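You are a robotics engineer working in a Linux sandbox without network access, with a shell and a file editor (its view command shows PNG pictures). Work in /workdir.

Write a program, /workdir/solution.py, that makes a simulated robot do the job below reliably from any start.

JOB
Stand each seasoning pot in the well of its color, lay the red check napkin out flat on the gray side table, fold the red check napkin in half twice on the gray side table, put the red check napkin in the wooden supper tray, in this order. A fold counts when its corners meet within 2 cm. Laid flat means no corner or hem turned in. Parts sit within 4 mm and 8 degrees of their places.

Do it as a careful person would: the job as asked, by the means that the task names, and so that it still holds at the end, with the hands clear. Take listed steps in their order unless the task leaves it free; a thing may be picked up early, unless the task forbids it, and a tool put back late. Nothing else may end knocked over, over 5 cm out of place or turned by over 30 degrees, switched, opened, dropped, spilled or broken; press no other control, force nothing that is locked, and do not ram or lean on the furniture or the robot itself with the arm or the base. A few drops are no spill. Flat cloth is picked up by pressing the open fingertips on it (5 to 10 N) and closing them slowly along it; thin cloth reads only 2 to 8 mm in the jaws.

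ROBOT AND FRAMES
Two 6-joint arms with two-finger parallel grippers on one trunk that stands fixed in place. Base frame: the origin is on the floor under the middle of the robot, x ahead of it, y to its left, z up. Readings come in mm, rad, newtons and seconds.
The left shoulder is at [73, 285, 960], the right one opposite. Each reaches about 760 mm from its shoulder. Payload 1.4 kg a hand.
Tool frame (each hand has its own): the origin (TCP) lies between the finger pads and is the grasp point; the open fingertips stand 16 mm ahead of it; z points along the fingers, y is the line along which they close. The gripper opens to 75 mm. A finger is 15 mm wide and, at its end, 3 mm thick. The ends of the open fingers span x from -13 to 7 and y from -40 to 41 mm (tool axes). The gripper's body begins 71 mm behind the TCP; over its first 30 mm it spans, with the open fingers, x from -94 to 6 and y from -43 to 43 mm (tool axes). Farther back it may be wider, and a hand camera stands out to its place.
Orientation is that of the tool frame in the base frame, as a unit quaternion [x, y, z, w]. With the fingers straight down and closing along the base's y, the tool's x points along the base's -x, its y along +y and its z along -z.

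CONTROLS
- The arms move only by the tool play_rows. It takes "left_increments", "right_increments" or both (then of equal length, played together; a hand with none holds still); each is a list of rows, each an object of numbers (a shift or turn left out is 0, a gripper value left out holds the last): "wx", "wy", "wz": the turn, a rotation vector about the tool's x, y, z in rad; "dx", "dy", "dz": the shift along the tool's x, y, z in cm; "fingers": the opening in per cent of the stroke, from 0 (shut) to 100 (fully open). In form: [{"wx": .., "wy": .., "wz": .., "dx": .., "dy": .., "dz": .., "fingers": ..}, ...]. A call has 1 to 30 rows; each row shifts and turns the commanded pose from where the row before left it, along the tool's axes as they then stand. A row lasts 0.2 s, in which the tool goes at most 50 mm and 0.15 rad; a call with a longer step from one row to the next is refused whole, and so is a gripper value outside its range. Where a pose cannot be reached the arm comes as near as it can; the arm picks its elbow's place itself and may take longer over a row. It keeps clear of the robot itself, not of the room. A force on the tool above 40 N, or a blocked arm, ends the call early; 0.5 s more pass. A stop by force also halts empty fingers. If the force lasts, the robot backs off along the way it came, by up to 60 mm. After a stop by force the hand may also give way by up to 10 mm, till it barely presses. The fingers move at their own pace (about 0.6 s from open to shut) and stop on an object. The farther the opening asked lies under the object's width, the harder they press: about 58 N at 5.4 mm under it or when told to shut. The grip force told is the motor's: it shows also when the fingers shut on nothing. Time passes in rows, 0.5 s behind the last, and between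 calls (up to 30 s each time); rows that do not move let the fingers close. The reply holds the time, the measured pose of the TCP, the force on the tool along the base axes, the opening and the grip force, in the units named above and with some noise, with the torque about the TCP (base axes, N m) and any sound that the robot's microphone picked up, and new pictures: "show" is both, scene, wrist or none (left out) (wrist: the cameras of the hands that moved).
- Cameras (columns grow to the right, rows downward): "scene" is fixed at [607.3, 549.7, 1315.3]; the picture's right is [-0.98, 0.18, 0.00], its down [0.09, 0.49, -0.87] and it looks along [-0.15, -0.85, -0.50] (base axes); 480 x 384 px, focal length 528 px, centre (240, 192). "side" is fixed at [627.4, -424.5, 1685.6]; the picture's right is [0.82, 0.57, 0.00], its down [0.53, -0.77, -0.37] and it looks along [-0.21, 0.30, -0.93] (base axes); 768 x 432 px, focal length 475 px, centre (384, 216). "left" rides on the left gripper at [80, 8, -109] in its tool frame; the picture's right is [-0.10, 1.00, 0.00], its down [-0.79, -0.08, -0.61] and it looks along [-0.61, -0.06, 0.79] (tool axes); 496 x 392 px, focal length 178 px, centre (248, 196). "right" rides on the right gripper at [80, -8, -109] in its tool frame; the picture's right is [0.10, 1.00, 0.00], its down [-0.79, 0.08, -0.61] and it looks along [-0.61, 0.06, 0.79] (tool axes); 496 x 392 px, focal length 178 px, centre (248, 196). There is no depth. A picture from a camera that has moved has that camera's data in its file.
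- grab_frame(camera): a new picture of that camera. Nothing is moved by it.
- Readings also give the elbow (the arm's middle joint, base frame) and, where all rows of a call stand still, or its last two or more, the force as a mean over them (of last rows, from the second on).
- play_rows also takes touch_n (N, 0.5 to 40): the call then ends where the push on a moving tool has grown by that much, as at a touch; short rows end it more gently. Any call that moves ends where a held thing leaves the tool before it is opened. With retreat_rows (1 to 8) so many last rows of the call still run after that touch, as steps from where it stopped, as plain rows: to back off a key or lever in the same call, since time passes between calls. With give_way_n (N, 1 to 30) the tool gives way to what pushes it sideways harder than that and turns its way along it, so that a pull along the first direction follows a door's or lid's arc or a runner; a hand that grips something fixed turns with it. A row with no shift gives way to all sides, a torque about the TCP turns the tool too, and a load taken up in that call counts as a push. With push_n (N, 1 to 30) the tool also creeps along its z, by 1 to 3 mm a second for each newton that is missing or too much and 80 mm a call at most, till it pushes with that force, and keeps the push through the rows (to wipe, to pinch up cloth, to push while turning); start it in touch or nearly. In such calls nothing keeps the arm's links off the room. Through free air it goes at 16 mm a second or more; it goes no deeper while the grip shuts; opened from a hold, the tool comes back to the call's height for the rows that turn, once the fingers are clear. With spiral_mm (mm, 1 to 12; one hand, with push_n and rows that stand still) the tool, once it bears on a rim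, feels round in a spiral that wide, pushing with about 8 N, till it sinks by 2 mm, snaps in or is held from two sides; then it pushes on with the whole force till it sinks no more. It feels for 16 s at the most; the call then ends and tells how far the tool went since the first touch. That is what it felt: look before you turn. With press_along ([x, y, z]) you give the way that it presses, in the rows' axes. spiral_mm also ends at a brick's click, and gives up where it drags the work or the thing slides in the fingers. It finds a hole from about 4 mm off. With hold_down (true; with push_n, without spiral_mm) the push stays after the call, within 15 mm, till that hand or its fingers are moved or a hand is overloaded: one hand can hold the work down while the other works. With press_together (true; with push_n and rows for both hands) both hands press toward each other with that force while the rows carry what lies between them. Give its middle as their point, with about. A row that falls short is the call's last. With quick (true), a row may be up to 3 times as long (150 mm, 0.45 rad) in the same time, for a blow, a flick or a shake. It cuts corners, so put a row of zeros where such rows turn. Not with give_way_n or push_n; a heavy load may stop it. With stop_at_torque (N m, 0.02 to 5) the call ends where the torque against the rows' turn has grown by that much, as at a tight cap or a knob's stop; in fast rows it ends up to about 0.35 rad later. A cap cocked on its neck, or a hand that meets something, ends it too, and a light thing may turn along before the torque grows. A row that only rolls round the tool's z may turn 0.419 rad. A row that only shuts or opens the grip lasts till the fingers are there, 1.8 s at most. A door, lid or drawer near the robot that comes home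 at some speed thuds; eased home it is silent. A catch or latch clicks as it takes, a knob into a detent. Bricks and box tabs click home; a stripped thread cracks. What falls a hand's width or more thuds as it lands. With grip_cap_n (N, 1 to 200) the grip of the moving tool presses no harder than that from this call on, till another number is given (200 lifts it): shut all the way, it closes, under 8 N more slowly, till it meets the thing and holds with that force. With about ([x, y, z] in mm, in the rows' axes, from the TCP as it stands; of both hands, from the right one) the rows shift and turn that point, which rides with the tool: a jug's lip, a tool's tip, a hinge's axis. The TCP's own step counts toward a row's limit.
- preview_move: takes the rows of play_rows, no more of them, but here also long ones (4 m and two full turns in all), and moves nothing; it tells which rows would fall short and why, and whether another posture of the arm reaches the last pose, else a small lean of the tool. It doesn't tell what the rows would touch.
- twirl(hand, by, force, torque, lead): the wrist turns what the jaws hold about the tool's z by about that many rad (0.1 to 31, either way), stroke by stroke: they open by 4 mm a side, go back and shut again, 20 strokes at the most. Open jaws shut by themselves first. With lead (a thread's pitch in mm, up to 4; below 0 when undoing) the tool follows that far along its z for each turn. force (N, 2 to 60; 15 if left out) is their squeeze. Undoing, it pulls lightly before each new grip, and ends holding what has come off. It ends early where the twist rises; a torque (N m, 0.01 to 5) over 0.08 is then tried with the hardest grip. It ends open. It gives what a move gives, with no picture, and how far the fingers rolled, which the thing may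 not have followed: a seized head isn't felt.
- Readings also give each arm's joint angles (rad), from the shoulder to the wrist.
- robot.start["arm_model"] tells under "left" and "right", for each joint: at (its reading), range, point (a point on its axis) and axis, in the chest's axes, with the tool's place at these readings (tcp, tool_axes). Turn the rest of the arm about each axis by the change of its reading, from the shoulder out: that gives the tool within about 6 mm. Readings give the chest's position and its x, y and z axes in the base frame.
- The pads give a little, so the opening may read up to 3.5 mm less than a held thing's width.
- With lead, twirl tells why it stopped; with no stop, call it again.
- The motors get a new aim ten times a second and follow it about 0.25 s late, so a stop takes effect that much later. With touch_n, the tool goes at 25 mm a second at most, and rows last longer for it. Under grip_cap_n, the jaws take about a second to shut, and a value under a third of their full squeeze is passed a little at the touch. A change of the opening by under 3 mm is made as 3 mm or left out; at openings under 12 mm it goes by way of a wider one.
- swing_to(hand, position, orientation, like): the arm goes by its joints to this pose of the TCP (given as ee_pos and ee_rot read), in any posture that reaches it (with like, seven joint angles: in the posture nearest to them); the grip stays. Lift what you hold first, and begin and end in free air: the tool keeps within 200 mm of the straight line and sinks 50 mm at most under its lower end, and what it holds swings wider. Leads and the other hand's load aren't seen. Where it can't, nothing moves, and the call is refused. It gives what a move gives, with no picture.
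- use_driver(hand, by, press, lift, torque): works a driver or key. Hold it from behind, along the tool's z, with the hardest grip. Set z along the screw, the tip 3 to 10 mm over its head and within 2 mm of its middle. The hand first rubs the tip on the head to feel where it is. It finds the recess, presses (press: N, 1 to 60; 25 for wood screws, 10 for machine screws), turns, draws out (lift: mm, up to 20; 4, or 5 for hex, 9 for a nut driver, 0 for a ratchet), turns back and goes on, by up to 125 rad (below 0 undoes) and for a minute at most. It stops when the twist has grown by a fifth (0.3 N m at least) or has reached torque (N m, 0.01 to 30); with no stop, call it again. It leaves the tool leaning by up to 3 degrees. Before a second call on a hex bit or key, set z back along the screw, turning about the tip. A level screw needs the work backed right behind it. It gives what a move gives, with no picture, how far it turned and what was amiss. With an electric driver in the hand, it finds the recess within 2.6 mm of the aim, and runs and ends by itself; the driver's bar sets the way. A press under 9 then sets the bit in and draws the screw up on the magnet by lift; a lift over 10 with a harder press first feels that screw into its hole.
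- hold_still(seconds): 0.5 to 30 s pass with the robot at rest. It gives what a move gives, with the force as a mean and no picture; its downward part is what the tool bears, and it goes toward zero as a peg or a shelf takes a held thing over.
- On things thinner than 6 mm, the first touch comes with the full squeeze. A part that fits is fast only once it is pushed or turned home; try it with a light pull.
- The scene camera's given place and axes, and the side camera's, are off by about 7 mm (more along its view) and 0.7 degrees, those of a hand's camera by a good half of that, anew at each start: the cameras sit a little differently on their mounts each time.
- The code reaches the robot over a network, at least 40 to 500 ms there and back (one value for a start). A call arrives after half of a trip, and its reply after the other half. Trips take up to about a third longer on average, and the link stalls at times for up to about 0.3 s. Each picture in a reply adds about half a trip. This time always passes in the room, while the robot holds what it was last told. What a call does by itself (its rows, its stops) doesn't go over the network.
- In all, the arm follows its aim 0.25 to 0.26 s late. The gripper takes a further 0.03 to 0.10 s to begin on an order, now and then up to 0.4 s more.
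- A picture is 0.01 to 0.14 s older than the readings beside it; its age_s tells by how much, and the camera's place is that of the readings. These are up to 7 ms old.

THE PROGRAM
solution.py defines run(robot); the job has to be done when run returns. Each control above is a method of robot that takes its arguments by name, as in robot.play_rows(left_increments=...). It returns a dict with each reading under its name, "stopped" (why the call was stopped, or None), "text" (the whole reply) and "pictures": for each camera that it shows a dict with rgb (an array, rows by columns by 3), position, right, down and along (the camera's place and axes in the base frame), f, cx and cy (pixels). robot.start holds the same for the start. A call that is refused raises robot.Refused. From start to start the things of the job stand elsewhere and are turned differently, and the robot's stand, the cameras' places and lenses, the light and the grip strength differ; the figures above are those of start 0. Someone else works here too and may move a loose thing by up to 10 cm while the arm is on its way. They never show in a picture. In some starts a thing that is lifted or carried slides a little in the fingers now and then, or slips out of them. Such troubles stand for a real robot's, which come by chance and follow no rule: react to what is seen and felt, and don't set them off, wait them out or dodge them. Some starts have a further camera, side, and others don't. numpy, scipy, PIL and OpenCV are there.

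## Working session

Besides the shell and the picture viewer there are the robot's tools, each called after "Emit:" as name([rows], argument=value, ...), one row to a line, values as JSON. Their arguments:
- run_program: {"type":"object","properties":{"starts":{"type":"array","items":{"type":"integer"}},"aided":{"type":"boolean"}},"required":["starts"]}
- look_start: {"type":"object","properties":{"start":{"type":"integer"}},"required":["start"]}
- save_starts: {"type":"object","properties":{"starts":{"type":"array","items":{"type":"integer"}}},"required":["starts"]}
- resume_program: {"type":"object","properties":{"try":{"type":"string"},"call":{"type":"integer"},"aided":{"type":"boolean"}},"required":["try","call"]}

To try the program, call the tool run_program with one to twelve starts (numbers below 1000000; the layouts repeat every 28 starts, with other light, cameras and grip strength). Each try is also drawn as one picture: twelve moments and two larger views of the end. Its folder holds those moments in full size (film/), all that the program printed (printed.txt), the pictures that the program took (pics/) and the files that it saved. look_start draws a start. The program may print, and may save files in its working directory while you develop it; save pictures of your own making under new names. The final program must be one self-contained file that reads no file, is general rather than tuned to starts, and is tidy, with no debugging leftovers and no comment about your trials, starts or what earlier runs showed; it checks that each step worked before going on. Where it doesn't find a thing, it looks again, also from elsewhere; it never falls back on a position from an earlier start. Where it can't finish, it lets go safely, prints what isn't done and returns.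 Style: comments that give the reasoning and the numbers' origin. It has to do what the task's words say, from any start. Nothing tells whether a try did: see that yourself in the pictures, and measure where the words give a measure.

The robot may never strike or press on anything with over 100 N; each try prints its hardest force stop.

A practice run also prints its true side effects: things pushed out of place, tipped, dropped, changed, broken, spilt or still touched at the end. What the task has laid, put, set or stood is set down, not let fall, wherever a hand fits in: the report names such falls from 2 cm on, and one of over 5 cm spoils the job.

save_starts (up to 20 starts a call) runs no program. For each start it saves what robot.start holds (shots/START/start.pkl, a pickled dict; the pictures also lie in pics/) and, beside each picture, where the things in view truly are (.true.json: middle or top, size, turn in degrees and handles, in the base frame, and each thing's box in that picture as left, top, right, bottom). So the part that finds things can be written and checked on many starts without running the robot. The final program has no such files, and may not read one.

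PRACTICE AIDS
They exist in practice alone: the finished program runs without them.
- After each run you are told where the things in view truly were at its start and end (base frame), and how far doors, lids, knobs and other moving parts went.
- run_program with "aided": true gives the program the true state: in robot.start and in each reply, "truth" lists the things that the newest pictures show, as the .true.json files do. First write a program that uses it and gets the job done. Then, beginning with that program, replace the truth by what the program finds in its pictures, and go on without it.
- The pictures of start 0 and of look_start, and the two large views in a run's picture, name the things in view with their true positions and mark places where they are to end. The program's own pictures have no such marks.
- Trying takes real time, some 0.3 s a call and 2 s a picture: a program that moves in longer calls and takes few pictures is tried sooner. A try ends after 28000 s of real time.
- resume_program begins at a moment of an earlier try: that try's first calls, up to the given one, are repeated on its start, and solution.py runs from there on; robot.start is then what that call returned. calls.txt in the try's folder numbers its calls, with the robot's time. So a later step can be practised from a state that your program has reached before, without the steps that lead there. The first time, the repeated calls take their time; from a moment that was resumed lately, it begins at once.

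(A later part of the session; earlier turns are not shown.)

```bash
cd /workdir; cat src/60_clothsight.py src/70_clothmoves.py
```

```text
# ---------------------------------------------------------- seeing the napkin
CHECK, CHECKS = 14.8, 20   # the napkin has 20 by 20 checks: red where two stripes cross, pink on one, white on none


def disc(pixels):
    return cv2.getStructuringElement(cv2.MORPH_ELLIPSE, (pixels, pixels))


class Sight:
    """A level region seen from above, each point in the view that looks down on it most steeply."""

    def __init__(self, views, low, high, z):
        # The two hands' views disagree by some mm, so only those of the last hand are joined.
        planes = [Map(view, low, high, z, 1.5) for view in views if view.name == views[-1].name]
        self.plane, self.xy = planes[0], planes[0].xy
        merit = np.array([cv2.erode(plane.seen, disc(5)) / (1 + (plane.lean(self.xy) ** 2).sum(2)) for plane in planes])
        best = merit.argmax(0)[None, ..., None]
        self.rgb = np.take_along_axis(np.array([plane.rgb for plane in planes]), best, 0)[0]
        self.seen = (merit.max(0) > 0).astype(np.float32)
        u, v = chroma(cv2.GaussianBlur(self.rgb, (0, 0), 0.7))
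        # Red has u near 1.3, and pink a third of that; both less in a glaring light. Wood is yellower.
        tinted = (u > 0.22) & (v < 0.28) & (self.seen > 0)
        red = np.percentile(u[tinted], 80) if tinted.any() else 1.3
        tinted = (u > np.clip(0.19 * red, 0.13, 0.22)) & (v < 0.28) & (self.seen > 0)
        closed = cv2.morphologyEx(np.pad(tinted, 20).astype(np.uint8), cv2.MORPH_CLOSE, disc(19))[20:-20, 20:-20]
        self.reddish = cv2.morphologyEx(closed, cv2.MORPH_OPEN, disc(5))
        count, labels, stats, _ = cv2.connectedComponentsWithStats(self.reddish)
        self.cloth = (labels == 1 + stats[1:, 4].argmax() if count > 1 else labels > 0).astype(np.float32)
        self.points = self.xy[self.cloth > 0]
        self.area = len(self.points) * 1.5 ** 2
        # The number of stripes at each point.
        red = np.percentile(u[self.cloth > 0], 88) if self.area else 1.3
        self.stripes = (np.interp(u / red, [0.06, 0.33, 0.9], [0, 1, 2]) * tinted.any() * (v < 0.35) * self.seen).astype(np.float32)
        self.patches = patches(self)
        # Raised cloth is displaced differently in each view, which breaks the checks where two of them meet.
        self.parts = [Sight([view], low, high, z) for view in views if len(views) > 1]

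    def read(self, layer, xy):
        return self.plane.read(layer, np.asarray(xy)[..., :2])

    def reach(self, point, direction):
        """How far the napkin goes on from this point."""
        return (self.read(self.cloth, point[:2] + np.arange(0, 250, 0.5)[:, None] * unit(direction[:2])) > 0.5).sum() / 2

    def shift_in(self, view, point, guess=np.zeros(3), most=13):
        """How far the cloth round `point` lies from here in another view, and how badly the two match.
        The pattern repeats after two checks, so only at a corner can it be sought more than one check from the `guess`."""
        near = Sight([view], point + guess - 60, point + guess + 60, self.plane.z)
        weight = near.seen * np.exp(-0.5 * ((near.xy - (point + guess)[:2]) ** 2).sum(2) / 25 ** 2)
        shifts = guess[:2] + np.mgrid[-most:most + 1, -most:most + 1].reshape(2, -1).T
        misfit = np.array([(weight * (near.stripes - self.read(self.stripes, near.xy - shift)) ** 2).sum()
                           for shift in shifts]) / (weight.sum() + 1e-6)
        return at(shifts[misfit < misfit.min() + 0.01].mean(0), 0), misfit.min()

    def outline(self, point, along, out):
        """Points of the napkin's outline from `point` on, 5 mm apart, until it turns off by 35 degrees."""
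        offsets = [0.0] * 5
        for s in range(5, 300, 5):
            across = offsets[-1] + np.arange(-12, 13)
            inside = self.read(self.cloth, point + s * along + across[:, None] * out) > 0.5
            offset = across[0] + inside.sum()
            if not inside[:3].all() or inside[-3:].any() or abs(offset - offsets[-5]) > 17:
                break
            offsets.append(offset)
        return point + 5 * np.arange(len(offsets) - 4)[:, None] * along + np.array(offsets[4:])[:, None] * out


def junctions(sight):
    """Places where a red, a white and two pink checks meet, and the direction to the red one."""
    step = sight.plane.step
    grid = np.mgrid[-7:8, -7:8].transpose(1, 2, 0) * step
    window = (np.linalg.norm(grid, axis=2) < 10.6).astype(np.float32)
    window /= window.sum()
    level = sight.stripes - 1
    angles = np.arange(0, 360, 10)
    misfit = []
    for angle in angles:
        pattern = np.tanh(grid @ rot_z(np.radians(angle - 45))[:2, :2] / 2.5).mean(2).astype(np.float32)
        misfit.append((window * pattern ** 2).sum() - 2 * cv2.filter2D(level, -1, window * pattern))
    misfit = np.array(misfit) + cv2.filter2D(level ** 2, -1, window)
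    least = misfit.min(0)
    i, j = np.nonzero((least < 0.14) & (least == cv2.erode(least, disc(11))))
    # Places and directions between the samples come from weighted means round each minimum.
    weight = np.exp(-misfit / 0.03).astype(np.float32)
    sums = [cv2.blur(layer, (5, 5))[i, j] for layer in
            (weight.sum(0), weight.sum(0)[..., None] * sight.xy, np.tensordot(weight, circle(36), (0, 0)))]
    places, reds = sums[1] / sums[0][:, None], unit(sums[2])
    # At a hem the table passes for a white check, but not for a pink one.
    across = 8 * reds[:, ::-1] * [-1, 1]
    true = np.minimum(sight.read(sight.stripes, places + across), sight.read(sight.stripes, places - across)) > 0.45
    return places[true], reds[true]


STEPS = np.array([[1, 0], [0, 1], [-1, 0], [0, -1]])


def linked(places, reds):
    """Which junctions are neighbours. Only the sides of whole checks count, so that a link
    does not jump from one layer of cloth to another that happens to lie alike."""
    way = places[None] - places[:, None]
    along = unit(way)
    slant = (along * reds[:, None]).sum(2)
    mirrored = reds[:, None] - 2 * slant[..., None] * along   # a neighbour's red check is the mirror image
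    links = ((abs(np.linalg.norm(way, axis=2) - CHECK) < 4.5) & (abs(abs(slant) - 0.69) < 0.23)
             & ((mirrored * reds[None]).sum(2) > 0.9))
    links = (links & links.T).astype(np.float32)
    diagonal = (links @ links == 2) & ~np.eye(len(places), dtype=bool)
    return (links > 0) & (diagonal.astype(np.float32) @ links > 0)


class Patch:
    """A piece of the napkin whose checks can be followed without a break. `nodes` holds, for each
    junction's column and row, its place and the directions of rising columns and rows there.
    `hems` holds, for each of the STEPS, the junctions in the last line before a hem."""

    def __init__(self, sight, places, reds, links, seed, taken):
        self.nodes = {}
        queue = [((0, 0), seed)]
        for index, k in queue:
            if index not in self.nodes and not taken[k]:
                axes = rot_z(np.radians(bearing(reds[k]) - bearing((-1.0) ** np.array(index))))[:2, :2].T
                self.nodes[index], taken[k] = (places[k], axes), True
                queue += [(tuple(index + STEPS[(STEPS @ axes @ (places[j] - places[k])).argmax()]), j)
                          for j in np.flatnonzero(links[k])]
        self.hems = []
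        for out in STEPS:
            last = [index for index in self.nodes if tuple(index + out) not in self.nodes
                    and abs(self.hem_depth(sight, index, out) - CHECK) < 4.5]
            lines = [out @ index for index in last]
            self.hems.append([index for index in last if out @ index == max(lines, key=lines.count)])

    def lines(self):
        """For each of the STEPS, how many of them lead to the last line of junctions."""
        return np.array([out @ hem[0] if hem else max(out @ index for index in self.nodes)
                         for out, hem in zip(STEPS, self.hems)])

    def frame(self, heading):
        """The middle's column and row, and the step that leads towards `heading`."""
        lines = self.lines()
        middle = (lines[:2] - lines[2:]) / 2
        return middle, STEPS[(STEPS @ self.around(middle, 5)[1] @ towards(heading)[:2]).argmax()]

    def steps_across(self, step):
        """The number of steps from the first line of junctions to the last one."""
        return self.lines()[STEPS @ step != 0].sum()

    def around(self, index, reach=2.0):
        """The place at this column and row, which need not be whole, and the steps to the next ones."""
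        offsets = np.array(list(self.nodes)) - index
        weight = 1 / (1 + ((offsets / reach) ** 2).sum(1, keepdims=True)) ** 2
        places = np.array([place for place, _ in self.nodes.values()])
        fit = np.linalg.lstsq(weight * np.c_[np.ones(len(offsets)), offsets], weight * places, rcond=None)[0]
        return fit[0], fit[1:]

    def shows(self, sight, index, out):
        """Whether there is cloth at this column and row, unlike the table farther `out`. Of all checks the pink
        ones differ least from the table, by 0.22, and the table differs from itself by up to 0.12."""
        point, steps = self.around(index)
        grid = np.mgrid[-1:2:2, -1:2:2].reshape(2, -1).T * 0.75
        here, beyond = (np.log(1 + sight.read(sight.rgb, p + grid).mean(0)) for p in (point, point + 18 * unit(out @ steps)))
        return np.linalg.norm(here - beyond) > 0.16

    def hem_depth(self, sight, index, out):
        """How far beyond a junction, in the grid's direction `out`, the checks end on the bare table; or 0."""
        place, axes = self.nodes[index]
        red = (-1.0) ** np.array(index)   # towards the stripes
        along = (red * (out == 0)) @ axes
        depths = np.arange(3, 28.0)
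        lines = place + depths[:, None, None] * (out @ axes) + CHECK / 2 * np.array([[-1], [0.7], [1], [1.3]]) * along
        stripes = sight.read(sight.stripes, lines)
        plain, striped, level = stripes[:, 0], stripes[:, 1:].mean(1), 1 + (red @ out > 0)
        if (sight.read(sight.seen, lines).min() < 0.9 or max(striped[-7:].mean(), plain[-7:].mean()) > 0.25
                or abs(striped[:7].mean() - level) > 0.5 or abs(plain[:7].mean() - level + 1) > 0.45):
            return 0
        return depths[3] + (striped[3:] > 0.4 * striped[2:7].mean()).sum() - 0.5


def patches(sight):
    """All patches, the largest first."""
    places, reds = junctions(sight)
    links = linked(places, reds)
    taken = ~links.any(1)
    found = [Patch(sight, places, reds, links, seed, taken) for seed in np.argsort(-links.sum(1)) if not taken[seed]]
    return sorted(found, key=lambda patch: -len(patch.nodes))


def lies_flat(sight):
    """All checks have to show, the outermost ones too: a corner or hem that is turned in leaves bare table there."""
    patch = sight.patches[0] if sight.patches else None
    if not patch or len(patch.nodes) < 345 or any(patch.steps_across(step) != CHECKS - 2 for step in STEPS[:2]):
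        return False
    middle, half = patch.frame(0)[0], (CHECKS - 1) / 2
    return all(patch.shows(sight, middle + half * out + s * along, out)
               for out, along in zip(STEPS, np.roll(STEPS, 1, 0)) for s in np.linspace(-half, half, CHECKS))


# ------------------------------------------------------------- handling cloth
TABLE_FRONT = -250.0      # in the room's frame, as are all places below
TIP = np.array([6.0, 0, 16])   # the end of the fingers' edge that touches first when the hand leans
CLOTH_Z = TABLE_Z + 3
# The orientations a hand may take, as heading, lean and tilt in the frame of the cloth it holds.
# The ridge that a pinch raises runs along that frame's x at the headings 0 and 180.
ANGLE_GRID = np.mgrid[-180:180:15, 4:69:8, -45:46:15].reshape(3, -1).T
TURNS = np.array([aim(heading, lean) @ rot_x(np.radians(tilt)) for heading, lean, tilt in ANGLE_GRID])
HOVER = 80.0   # over the cloth, where a hand is clear of any heap
PINCH_OPENING, RIDGE_OPENING = 44.0, 73.0
BARRED = 1e4   # the cost of what cannot be done


def degrees_between(A, B):
    """The angles between all orientations of one stack and all of another."""
    return np.degrees(np.arccos(np.clip((A.reshape(-1, 9) @ B.reshape(-1, 9).T - 1) / 2, -1, 1)))


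def tip(rig, hand):
    p, R = rig.tool(hand)
    return p + R @ TIP


def tip_pose(point, R):
    return point - R @ TIP, R


class Station:
    """A point on the way of one or both hands: where their fingertips are, how the cloth between
    the fingers is turned, and how much it matters that they don't twist it. The hands in `strokes` bear
    on the table, and need room along a straight stroke from there: upwards for a pinch, which takes
    both fingertips, or sideways for smoothing, which takes the one that goes ahead."""

    def __init__(self, tips, frame, care=1.0, strokes=()):
        self.tips, self.frame, self.care, self.strokes = tips, frame, care, dict(strokes)

    def choices(self, rig, hand, opening, margin):
        """The orientations that the arm reaches and that have room, their costs, and the arm's balls."""
        stroke, across = self.strokes.get(hand, np.zeros(3)), TURNS[:, :, 1] @ self.frame.T
        if stroke[2]:
            k = np.flatnonzero((ANGLE_GRID[:, 2] == 0) & (ANGLE_GRID[:, 1] > 10))
        else:
            k, opening = np.flatnonzero((across @ stroke) * across[:, 2] < 1), 25
        points = [self.tips[hand] + s * self.strokes[hand] for s in (1, 0.5) if hand in self.strokes] + [self.tips[hand]]
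        for point in points:
            p, R = tip_pose(point, self.frame @ TURNS[k])
            q = posture(hand, p - rig.cal.shift(hand, R), R)[0] - rig.cal.joint_error(hand, HOME_JOINTS)
            slack = np.minimum(q - JOINT_MIN, JOINT_MAX - q).min(1)
            reached = slack > 0.06 + margin / 150
            k, slack = k[reached], slack[reached]
        poses = [tip_pose(point, self.frame @ TURNS[k]) for point in points]
        gap = np.min([np.minimum(rig.clearance(hand, pose, opening), over_work(rig, hand_points(hand, pose, opening)))
                      for pose in poses], 0)
        twist, _, tilt = np.degrees(np.arcsin(TURNS[k, :, 1].T.clip(-1, 1)))
        lean = (ANGLE_GRID[k, 1] - 12) / 30
        cost = self.care * ((twist / 20) ** 2 + (tilt / 35) ** 2) + lean ** 2 + 5 * ramp(slack, 0.35, 0.08) + 4 * ramp(gap, 16, 4)
        balls = np.concatenate([arm_balls(hand, pose) for pose in poses[::-1]], -2)
        return poses[0][1][gap > 4], cost[gap > 4], balls[gap > 4]


def over_work(rig, points):
    """The least gap between a hand's points and the tray's walls or, but for the fingers, the table."""
    u, v, z = np.moveaxis(within(rig.cal.tray, points), -1, 0)
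    outside = np.maximum(abs(u) - TRAY_HALF[0], abs(v) - TRAY_HALF[1])
    inside = np.minimum(BAY_HALF[0] - abs(u - BAY[0]), BAY_HALF[1] - abs(v))
    return np.minimum(np.max([outside, inside, z - TRAY_RIM_Z], 0).min(-1), z[..., FINGER_POINTS:].min(-1) - CLOTH_Z)


def plan_way(rig, stations, opening, held=False, margin=0):
    """The cost and each hand's poses at all stations; None if there is no such way.
    With `held`, the way goes on from the hands' present orientations.

    Each hand's cheapest chain of orientations is found by dynamic programming. The hands take
    turns at it, each keeping clear of the other's last chain."""
    choices = {}
    for i in np.argsort([not station.strokes for station in stations], kind="stable"):
        for hand in stations[i].tips:
            choices[hand, i] = stations[i].choices(rig, hand, opening, margin)
            if not len(choices[hand, i][0]):
                return None
    hands, chosen, costs = list(stations[-1].tips), {}, {}
    for hand in hands * len(hands):
        total, before, faced, back = np.zeros(1), rig.goal(hand)[1][None] if held else None, None, {}
        for i in [i for i, station in enumerate(stations) if hand in station.tips]:
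            R, cost, balls = choices[hand, i]
            other = OTHER[hand], i
            if other in choices:
                # At first the other hand is only known to need room round its fingertips.
                theirs = choices[other][2]
                gap = gap_between(balls, theirs[chosen[other]] if other in chosen else theirs[0, :1] + [0, 0, 30, 15]) - margin
                cost = cost + 2 * ramp(gap, 15, 0) + np.maximum(-gap, 0) + BARRED * (gap < -6)
            turn = np.zeros((1, len(R))) if before is None else degrees_between(before, R)
            # A hand that is turned by half a turn looks as good as before, but it has wrung the cloth.
            facing = R[:, :, 1] @ stations[i].frame[:, 1] > 0
            wrung = before is not None and facing != (faced if back else before[:, :, 1] @ stations[i].frame[:, 1] > 0)[:, None]
            ways = total[:, None] + (turn / 25) ** 2 + BARRED * (turn > 55) + 500 * stations[i].care * wrung
            back[i], total, before, faced = ways.argmin(0), ways.min(0) + cost, R, facing
        k, costs[hand] = total.argmin(), total.min()
        for i in reversed(back):
            chosen[hand, i], k = k, back[i][k]
    if max(costs.values()) > BARRED:
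        return None
    return sum(costs.values()), [{hand: tip_pose(point, choices[hand, i][0][chosen[hand, i]])
                                  for hand, point in station.tips.items()} for i, station in enumerate(stations)]


def taking(tips, frame, care):
    """The stations for pinching these points, one hand after the other. The hand that holds already may lean aside."""
    stations, holding = [], {}
    for hand, point in tips.items():
        stations.append(Station({**holding, hand: point}, frame, 2 * care, {hand: HOVER * UP}))
        holding[hand] = point + 10 * UP
    return stations


def paths(way):
    return {hand: [poses[hand] for poses in way] for hand in way[0]}


def held_way(rig, stations, opening):
    """A way on from here for what the hands hold, which the robot itself agrees with; or None."""
    for margin in (0, 12, 24):
        plan = plan_way(rig, stations, opening, True, margin)
        if plan and rig.allows(paths(plan[1])):
            return plan[1]
    return None


def follow(rig, way, step=20):
    """Go through these poses. If the cloth slips from one hand, the other still has to set it down."""
    while way:
        stopped = rig.move(paths(way), step=step)
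        if not stopped:
            return
        if "left the tool" not in stopped:
            raise Trouble(stopped)
        far = [sum(np.linalg.norm(rig.tool(hand)[0] - poses[hand][0]) for hand in poses) for poses in way]
        way = way[min(np.argmin(far) + 1, len(way) - 1):]


def press_way(hand, point, R):
    """Leaning fingers skid outwards under a push straight down; a push that leans back as much doesn't."""
    out = outward(hand, point)
    return unit(-UP - sum(d * np.tan(share * np.arcsin(R[:, 2] @ d)) for d, share in ((out, 0.8), (np.cross(UP, out), 0.4))))


def press_cloth(rig, hands, rows, newtons, **options):
    """Play the same rows with these hands while they press on the table. Returns why they stopped early, or None."""
    turns = [rig.tool(hand)[1] for hand in hands]
    ways = [press_way(hand, tip(rig, hand), R) for hand, R in zip(hands, turns)]
    return rig.play({hand: rows for hand in hands}, push_n=-newtons * np.mean(ways, 0)[2],
                    press_along=unit(sum(way @ R for way, R in zip(ways, turns))).tolist(), **options)


def holds_cloth(rig, hand):
    return 0.4 < rig.opening(hand) < 15   # empty fingers read 0, one thickness about 1


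def touch(rig, hand, point, R, opening, newtons):
    """From above, press the open fingertips on this point of the cloth."""
    way = press_way(hand, point, R)
    near = tip_pose(point + 5 * way / way[2], R)
    rig.go({hand: [(near[0] + 25 * UP, R)]}, opening=opening)
    rig.go({hand: [near]}, step=12)
    rig.settle(hand, near, 1.5)
    press_cloth(rig, [hand], [{}] * 5, newtons)
    # The soft wrist comes to rest askew, and a finger that bears harder would drag the cloth from under the other.
    tilts = []
    for _ in range(4):
        R = rig.tool(hand)[1]
        tilt = np.arcsin(R[2, 1])
        tilts.append(np.degrees(tilt))
        if abs(tilt) < np.radians(0.25):
            break
        turn = -tilt * np.cross(R[:, 1], UP) @ R
        press_cloth(rig, [hand], [dict(zip(("wx", "wy", "wz"), turn.clip(-0.08, 0.08))), {}], newtons, about=TIP.tolist())
    LOG('   pressed', hand, within(rig.room, point)[:2], ANGLES(R), tip(rig, hand) - point, 'tilts', np.array(tilts), rig.reading[hand + '_moment'])


def work_fingers(rig, hands, opening, stride, newtons=None):
    """Bring the fingers to this opening by `stride` mm a row, pressing on the table if `newtons` is given.
    Cloth that buckles between them may pass for a thing that has left them, which ends the call."""
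    for _ in range(4):
        start = min(max(rig.opening(hand) for hand in hands), 75)
        rows = [{"fingers": mm / 0.75} for mm in np.linspace(start, opening, 2 + int(abs(start - opening) / stride))[1:]]
        if not (press_cloth(rig, hands, rows, newtons) if newtons else rig.play({hand: rows for hand in hands})):
            return


def pinch(rig, hand, point, R, inward):
    """Press the fingertips on the cloth, shut them and lift a little. True if they hold it.
    The second attempt is firmer, and is made `inward` of the first."""
    for again in (0, 1):
        touch(rig, hand, point + again * inward, R, PINCH_OPENING + 6 * again, 6 + 3 * again)
        work_fingers(rig, [hand], 0, 12, 6 + 3 * again)
        rig.move({hand: [tip_pose(tip(rig, hand) + 8 * UP, R)]}, step=10)
        LOG('   pinched', tip(rig, hand) - point, 'w', rig.opening(hand), 't', rig.reading['t'])
        if holds_cloth(rig, hand):
            return True
    return False


def take(rig, way, sight=None, inward=np.zeros(3)):
    """Pinch the cloth as planned by `taking`. With the `sight` that the plan rests on, each hand first looks
    from close by where its point really is. Returns the points taken; if one hand fails, both
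    let go, and it returns None."""
    hands = list(way[-1])
    turns = {hand: poses[hand][1] for hand, poses in zip(hands, way)}
    points = {hand: poses[hand][0] + poses[hand][1] @ TIP for hand, poses in zip(hands, way)}
    for hand in hands[::-1] if sight else ():
        rig.travel(hand, tip_pose(points[hand] + HOVER * UP, turns[hand]), opening=PINCH_OPENING)
        shift, misfit = sight.shift_in(rig.look(hand), points[hand])
        LOG('   close', hand, shift[:2], round(misfit, 2))
        if misfit < 0.2:   # flat cloth matches to 0.05; what stands up does not match at all
            points[hand] = points[hand] + shift
        if hand != hands[0]:
            rig.park(hand)
    for i, hand in enumerate(hands):
        if i:
            follow(rig, [{hands[0]: tip_pose(points[hands[0]] + 10 * UP, way[1][hands[0]][1])}])
        rig.travel(hand, tip_pose(points[hand] + HOVER * UP, turns[hand]), opening=PINCH_OPENING)
        if not (rig.allows({hand: [tip_pose(points[hand], turns[hand])]}) and pinch(rig, hand, points[hand], turns[hand], inward)):
            let_go(rig, hands[i::-1])
            return None
    return points


def let_go(rig, hands, opening=36):
    rig.grip({hand: opening for hand in hands})
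    withdraw(rig, hands)


def unpinch(rig, hand, stroke):
    """Press, ease the grip and slide along `stroke`, which draws the pinch's ridge flat."""
    press_cloth(rig, [hand], [{}] * 4, 5)
    slide = dict(zip(("dx", "dy", "dz"), stroke @ rig.tool(hand)[1] / 120))
    press_cloth(rig, [hand], [{"fingers": 14 / 0.75}] + 12 * [slide], 4)


def withdraw(rig, hands):
    """Draw open fingers back along themselves, and up."""
    for hand in hands:
        p, R = rig.tool(hand)
        ways = [[(first, R), (at(first - back * outward(hand, p), max(first[2], 835)), R)]
                for first in (p - 25 * R[:, 2] + 10 * UP, p + 30 * UP) for back in (0, 25, 60, -25)]
        rig.go({hand: max(ways, key=lambda way: min(min(rig.slack(hand, pose), rig.clearance(hand, pose, rig.opening(hand)) / 30, 0.1)
                                                    for pose in way))}, step=20)


def footprint(rig, sight):
    """Points of the table that have cloth on them. What stands up also hides the table behind it,
    but another piece of table in each view."""
    solid = np.all([(part.reddish > 0) | (part.seen < 1) for part in [sight] + sight.parts], 0)
    return on_table(rig, sight.xy[solid & (sight.cloth > 0)])


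def ahead(rig):
    return rot_z(rig.room[2])[:, 0]


def on_table(rig, points):
    return points[within(rig.room, np.c_[points, 0 * points[:, 0]])[:, 0] > TABLE_FRONT + 14]


def slide_way(rig, pins, centre, turn, goal):
    """The plan for sliding the napkin by these points, so that `centre` comes to `goal` and it turns by so many degrees."""
    line, stations = bearing(pins["left"] - pins["right"]), []
    for s in np.linspace(0, 1, 3 + int(abs(turn) / 20)):
        tips = {hand: centre + s * (goal - centre) + rot_z(np.radians(s * turn)) @ (p - centre) for hand, p in pins.items()}
        stray = max([0] + [TABLE_FRONT + 20 - within(rig.room, p)[0] for p in tips.values() if s])
        stations.append(Station({hand: p + stray * ahead(rig) for hand, p in tips.items()}, rot_z(np.radians(line + s * turn)), 0.5))
    return plan_way(rig, stations, 10)


def slide(rig, way):
    """The cloth clings to two shut fingertips, and its layers to each other, better than to the table."""
    depth = {}
    for hand, (p, R) in way[0].items():
        rig.travel(hand, (p + 70 * UP, R), opening=0)
        rig.go({hand: [(p + 8 * UP, R)]}, step=12)
        rig.settle(hand, (p + 8 * UP, R), 1.5)
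        press_cloth(rig, [hand], [{}] * 6, 4)
        depth[hand] = CLOTH_Z - tip(rig, hand)[2] + 5   # the arm's give makes a steady push of this
        rig.move({hand: [(p + 15 * UP, R)]}, step=10)
    LOG('   slide', [(within(rig.room, p + R @ TIP)[:2].round().tolist(), ANGLES(R)) for p, R in way[0].values()], depth)
    follow(rig, [{hand: (p - depth[hand] * UP, R) for hand, (p, R) in poses.items()} for poses in way], step=8)
    # The soft arms lag behind under the table's friction.
    for _ in range(2):
        follow(rig, [{hand: (rig.goal(hand)[0] + at(p - rig.tool(hand)[0], 0), R) for hand, (p, R) in way[-1].items()}], step=5)
    LOG('   lag', [(way[-1][hand][0] - rig.tool(hand)[0]) for hand in SIDE])
    withdraw(rig, SIDE)
    return True


def cheapest(plans):
    plans = [plan for plan in plans if plan]
    LOG('   plans', [round(plan[0]) for plan in plans])
    return min(plans, key=lambda plan: plan[0])[1] if plans else None
```

```bash
cd /workdir; cat src/72_scoop.py src/80_fold.py
```

```text
# ------------------------------------------------- taking a hem by its faces
# A pinch leaves a ridge and a curled corner. But a hem that has been slid over the table's edge
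# can be taken by its faces, and stays as smooth as it was.
OVERHANG = 26.0
INSET = 22.0              # of the fingers from the corners
SCOOP_OPENING = 70.0


def abreast(rig, points, tilt, care):
    """A station for a hem that runs along the table's edge, with the fingers tilted towards the robot."""
    return Station(points, rot_z(rig.room[2]) @ rot_y(np.radians(tilt)) @ rot_z(np.pi / 2), care)


def carrying(rig, origins, way):
    """Stations along a way of (x, height, tilt), which counts from each hand's origin on the table."""
    return [abreast(rig, {hand: at(p, CLOTH_Z + z) + x * ahead(rig) for hand, p in origins.items()}, tilt, 2 + 4 * ramp(z, 60, 20))
            for x, z, tilt in way]


def on_line(rig, points, x):
    return {hand: place(rig.room, [x, within(rig.room, p)[1], CLOTH_Z]) for hand, p in points.items()}


def scoop_point(rig, edge, tilt, x, z, opening):
    """The point between the fingertips when the outer one is at this x and z from the cloth's edge."""
    t = np.radians(-tilt)
    return edge + rot_z(rig.room[2]) @ [x + opening / 2 * np.cos(t), 0, z + opening / 2 * np.sin(t)]


class Scooping:
    """Taking the end of a `piece` of napkin with both hands, or first sliding it to where that can be done.
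    The piece tells its points by `abreast`, the stations that follow by `onward`, and goes on by `carry`."""

    def __init__(self, rig, piece):
        self.rig, self.piece, self.edges = rig, piece, piece.abreast(0)
        self.sliding = self.scooping = None

    def plan_scoop(self, edges):
        """The cost, the fingers' tilt, how far they push the end back before they shut, and their orientations.
        Where the table is close to the trunk, the wrists have room for little tilt only."""
        rig = self.rig
        for tilt, push in ((-28, 0), (-21, 0), (-21, 10), (-15, 12), (-12, 20)):
            ends = [abreast(rig, {hand: scoop_point(rig, p, tilt, x, z, opening) for hand, p in edges.items()}, tilt, 3000)
                    for x, z, opening in ((3, -15, SCOOP_OPENING), (17 + push, 3, 0))]
            plan = plan_way(rig, ends + self.piece.onward(rig, edges, push), 40)
            if plan and plan[0] < 400:
                return plan[0] + 3 * (tilt + 28 + push), tilt, push, {hand: R for hand, (_, R) in plan[1][0].items()}
        return None

    def pins(self):
        """Points behind the edges by which the napkin can be slid."""
        sight, chord = self.piece.sight, unit(self.edges["left"] - self.edges["right"])
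        inner, pins = cv2.erode(sight.cloth, disc(13)), {}
        for hand, sign in SIDE.items():
            points = [self.piece.abreast(depth)[hand] - sign * more * chord for depth in (60, 80, 45) for more in (0, 15, 30)]
            pins[hand] = next((p for p in points if sight.read(inner, p[None])[0] > 0.5 and len(on_table(self.rig, p[None, :2]))), None)
        return pins

    def plan(self):
        """Plan the next step, and return its cost."""
        rig, edges = self.rig, self.edges
        if all(-7 < TABLE_FRONT - OVERHANG - within(rig.room, p)[0] < 11 for p in edges.values()):
            self.scooping = self.plan_scoop(edges)
            if self.scooping:
                return self.scooping[0] / 3
        chord, pins, best = edges["left"] - edges["right"], self.pins(), BARRED
        width, turn = np.linalg.norm(chord), wrap(bearing(ahead(rig)) + 90 - bearing(chord))
        if abs(turn) > 115 or any(pin is None for pin in pins.values()):
            return BARRED
        for y in (313, 335, 352) if width > 180 else (300, 340, 380):
            goals = {hand: place(rig.room, [TABLE_FRONT - OVERHANG, y + sign * width / 2, CLOTH_Z]) for hand, sign in SIDE.items()}
            sliding = slide_way(rig, pins, sum(edges.values()) / 2, turn, sum(goals.values()) / 2)
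            scooping = sliding and self.plan_scoop(goals)
            if scooping and sliding[0] + scooping[0] < best:
                best, self.sliding = sliding[0] + scooping[0], sliding[1]
        return best / 3 + 80 + 0.6 * abs(turn) if self.sliding else BARRED

    def scoop(self):
        """Pass the outer fingers under the overhanging end, lift it on them and shut. True if both hands hold it."""
        rig, (_, tilt, push, turns) = self.rig, self.scooping
        edges, error = dict(self.edges), dict.fromkeys(SIDE, 0)
        low = -min(17, SCOOP_OPENING * np.sin(np.radians(-tilt)) - 1)
        first = -5 + low * np.tan(np.radians(tilt))
        last = first + 17 + push

        def pose(hand, x, z, opening=SCOOP_OPENING):
            if z < 4:
                x = min(x, TABLE_FRONT - 9 - within(rig.room, edges[hand])[0])
            return tip_pose(scoop_point(rig, edges[hand], tilt, x, z, opening) + error[hand], turns[hand])

        for hand in SIDE:
            rig.travel(hand, pose(hand, first - 4, 50), opening=SCOOP_OPENING)
            shift, misfit = self.piece.sight.shift_in(rig.look(hand), edges[hand] + 45 * ahead(rig))
            LOG('   close', hand, shift[:2], round(misfit, 2))
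            # The slanting view misjudges the shift along the edge.
            edges[hand] = edges[hand] + (misfit < 0.25) * (shift @ ahead(rig)) * ahead(rig)
            rig.go({hand: [pose(hand, first - 7, 8), pose(hand, first - 3, low)]}, step=10)
            rig.settle(hand, pose(hand, first, low), 1.2)
            error[hand] = rig.goal(hand)[0] - pose(hand, first, low)[0]
        DEBUG_SYM(rig, 'low')
        rig.move({hand: [pose(hand, first + 10, low), pose(hand, first + 13, 3), pose(hand, last, 5)] for hand in SIDE}, step=5)
        DEBUG_SYM(rig, 'up')
        if any(np.linalg.norm(rig.goal(hand)[0] - error[hand] - rig.tool(hand)[0]) > 8 for hand in SIDE):
            LOG('OP caught')
            return False   # a finger has caught on the table's edge
        for opening in (45, 25, 10, 0):
            rig.move({hand: [pose(hand, last, 5, opening)] for hand in SIDE}, step=5, opening=opening)
        work_fingers(rig, SIDE, 0, 5)
        DEBUG_SYM(rig, 'shut')
        return all(holds_cloth(rig, hand) for hand in SIDE)

    def run(self):
        """False if the end could not be taken."""
        rig = self.rig
        LOG('OP', 'scoop' + type(self.piece).__name__ if self.scooping else 'slide', [within(rig.room, p)[:2].round().tolist() for p in self.edges.values()], self.scooping and (round(self.scooping[0]), self.scooping[1:3], [ANGLES(R) for R in self.scooping[3].values()]))
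        if not self.scooping:
            return slide(rig, self.sliding)
        way = self.scoop() and held_way(rig, self.piece.onward(rig, {hand: tip(rig, hand) for hand in SIDE}, self.scooping[2]), 20)
        if not way:
            LOG('OP undo')
            let_go(rig, SIDE, max(30, rig.opening("left")))
            return False
        self.piece.carry(rig, way)
        let_go(rig, SIDE, 14)
        return True


# --------------------------------------------------------- folding the napkin
# The ways of the fingertips (x, height, tilt of the fingers towards the robot). Going up, they draw the
# far end within reach. Going down, x counts from that end, and the last stretch is steep, so that
# the lower half is not dragged along.
FOLD_RISE = ((-256, 60, -15), (-260, 158, -5), (-232, 138, 0))
FOLD_DESCENT = ((-100, 88, 15), (-60, 52, 28), (-40, 26, 35), (-35, 6, 35))
FAR_END = -88.0
# In the second fold the inner layer has the shorter way round the crease, and gains 11 mm on the outer one.
# The first fold leaves that layer half of this behind, which is to its right.
FOLD_AIMS = {1: (2.0, -5.0), 2: (-3.0, 0.0)}
STRIP_MIDDLE = (-112, 340)


class Sheet:
    """The upper layer of the flat or once folded napkin, when it lies lengthwise to the robot."""

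    def __init__(self, sight):
        self.sight, self.patch = sight, sight.patches[0]
        (self.middle, self.left), (_, self.ahead) = self.patch.frame(90), self.patch.frame(0)
        self.half_width = self.patch.steps_across(self.left) / 2 + 1

    def abreast(self, depth):
        """A point for each hand, this deep in from the near end."""
        return {hand: at(self.patch.around(self.middle + (depth / CHECK - CHECKS / 2) * self.ahead
                                           + sign * (self.half_width - INSET / CHECK) * self.left)[0], CLOTH_Z)
                for hand, sign in SIDE.items()}

    def onward(self, rig, points, push):
        return carrying(rig, on_line(rig, points, push), FOLD_RISE) + carrying(rig, on_line(rig, points, FAR_END), FOLD_DESCENT)

    def far_end(self, rig):
        """Where each hand has to go to meet the far end. Each looks for itself, which cancels most of its errors."""
        ends, tips = self.abreast(CHECK * CHECKS), on_line(rig, {hand: tip(rig, hand) for hand in SIDE}, FAR_END)
        for hand in SIDE:
            shift, misfit = self.sight.shift_in(rig.look(hand), ends[hand], tips[hand] - ends[hand], 28)
            LOG('   far', hand, within(rig.room, ends[hand] + shift), misfit)
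            ends[hand] = ends[hand] + shift if misfit < 0.2 else tips[hand]
        # The hands keep their distance.
        aside = np.mean([within(rig.room, ends[hand])[1] - within(rig.room, tips[hand])[1] for hand in SIDE])
        aim = at(FOLD_AIMS[1 if self.half_width > 7 else 2], 0)
        return {hand: place(rig.room, aim + [within(rig.room, ends[hand])[0], within(rig.room, tips[hand])[1] + aside, CLOTH_Z])
                for hand in SIDE}

    def carry(self, rig, way):
        """Carry the near end over to the far one."""
        follow(rig, way[:len(FOLD_RISE)], step=12)
        DEBUG_SYM(rig, 'apex')
        way = held_way(rig, carrying(rig, self.far_end(rig), FOLD_DESCENT), 20) or way[len(FOLD_RISE):]
        follow(rig, way[:-1], step=10)
        DEBUG_SYM(rig, 'over')
        errors = {hand: way[-2][hand][0] - rig.tool(hand)[0] for hand in SIDE}
        LOG('   errors', errors, [ANGLES(R) for p, R in way[-1].values()])
        follow(rig, [{hand: (p + errors[hand], R) for hand, (p, R) in way[-1].items()}], step=6)
        DEBUG_SYM(rig, 'down')


def fold(rig, sight):
    """One step towards the next fold. False if it cannot be made."""
    scooping = Scooping(rig, Sheet(sight))
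    return scooping.plan() < BARRED and scooping.run()


def swivel(rig, sight, lines, margin, turn, goal):
    """Slide the napkin by its ends in one of the directions `lines`. False if that is out of reach."""
    inner = on_table(rig, sight.xy[cv2.erode(sight.cloth, disc(int(margin * 4 / 3)), borderValue=0) > 0])
    pairs = [{hand: at(inner[(SIDE[hand] * inner @ towards(line)[:2]).argmax()], CLOTH_Z) for hand in SIDE}
             for line in lines if len(inner)]
    way = cheapest(slide_way(rig, pins, at(sight.points.mean(0), CLOTH_Z), turn, place(rig.room, at(goal, CLOTH_Z))) for pins in pairs)
    return way and slide(rig, way)


def turn_strip(rig, sight):
    """Bring the once folded napkin's length in line with the table's depth, by its leading corners."""
    patch = sight.patches[0]
    middle, left = patch.frame(90)
    lengthwise = left if patch.steps_across(left) > 13 else -patch.frame(0)[1]
    line = bearing(lengthwise @ patch.around(middle, 5)[1]) % 360
    LOG('OP turn', round(line))
    return swivel(rig, sight, [line + 45, line + 25], 34, 180 + np.degrees(rig.room[2]) - line, STRIP_MIDDLE)


def turn_square(rig, sight, heading, turn, goal):
    """Turn the folded napkin under the open fingertips of one hand."""
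    hand, centre, goal = "right", at(sight.points.mean(0), CLOTH_Z + 6), place(rig.room, at(goal, CLOTH_Z + 6))
    ways = [[tip_pose(centre + s * (goal - centre), aim(first + s * turn, lean)) for s in np.linspace(0, 1, 10)]
            for first in range(-150, 60, 10) for lean in (3, 10, 18)]
    way = max(ways, key=lambda way: min(min(rig.slack(hand, pose), rig.clearance(hand, pose) / 60, 0.4) for pose in way) + way[0][1][2, 2] * -1)
    LOG('OP spin', heading, turn, ANGLES(way[0][1]), min(rig.slack(hand, pose) for pose in way))
    rig.travel(hand, (way[0][0] + 70 * UP, way[0][1]), opening=72)
    touch(rig, hand, centre, way[0][1], 72, 5)
    sunk = way[0][0][2] - rig.tool(hand)[0][2] + 5
    rig.move({hand: [(way[0][0] + 12 * UP, way[0][1])]}, step=10)
    follow(rig, [{hand: (p - sunk * UP, R)} for p, R in way], step=9)
    withdraw(rig, [hand])
    return True


def crease_side(sight, heading):
    """The direction of the folded napkin's side that faces about towards `heading`."""
    middle, step = sight.patches[0].frame(heading)
    return unit(at(step @ sight.patches[0].around(middle, 3)[1], 0))


def to_tray(rig, sight, out, bite=35.0):
    """Take the folded napkin by the middle of its last crease, which faces `out`, and draw it over the rim into the tray.
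    It stays low, so that its layers keep their hold on each other."""
    hand, opening, centre = "right", bite + 10, at(sight.points.mean(0), CLOTH_Z + 1)
    start = centre + (sight.reach(centre, out) - bite + opening / 2) * out
    (x, y, _), first = within(rig.cal.tray, start), bearing(out) - np.degrees(rig.cal.tray[2])
    # Each step has x, y, height, the way that the crease faces and the fingers' tilt.
    steps = [(x + 10, y - 10, 12, first, 12), (BAY[0] - 15, 230, 12, -45, 25), (BAY[0] + 8, 195, 15, -70, 25)]
    steps += [(BAY[0] + more, y, z, -90, tilt) for more, y, z, tilt in
              ((8, 160, 22, 25), (5, 128, 34, 25), (0, 70, 34, 25), (0, 0, 26, 25), (0, -50, 18, 18), (0, -66, 12, 18))]
    stations = [Station({hand: place(rig.cal.tray, [x, y, CLOTH_Z + z])},
                        rot_z(np.radians(heading) + rig.cal.tray[2]) @ rot_y(np.radians(tilt)) @ rot_z(np.pi / 2), 5)
                for x, y, z, heading, tilt in steps]
    plan = plan_way(rig, [Station({hand: start}, rot_z(np.radians(bearing(out) + 90)), 100, {hand: 50 * UP})] + stations, opening)
    LOG('OP tray', x, y, first, plan and (round(plan[0]), [ANGLES(p[hand][1]) for p in plan[1]]))
    if not plan:
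        return False
    R = plan[1][0][hand][1]
    rig.travel(hand, tip_pose(start + 70 * UP, R), opening=opening)
    touch(rig, hand, start, R, opening, 6)
    work_fingers(rig, [hand], 0, 8, 6)
    LOG('   w', rig.opening(hand))
    DEBUG_SYM(rig, 'pinched')
    if holds_cloth(rig, hand):
        follow(rig, plan[1][1:], step=12)
    DEBUG_SYM(rig, 'in')
    let_go(rig, [hand], 24)
    return True
```

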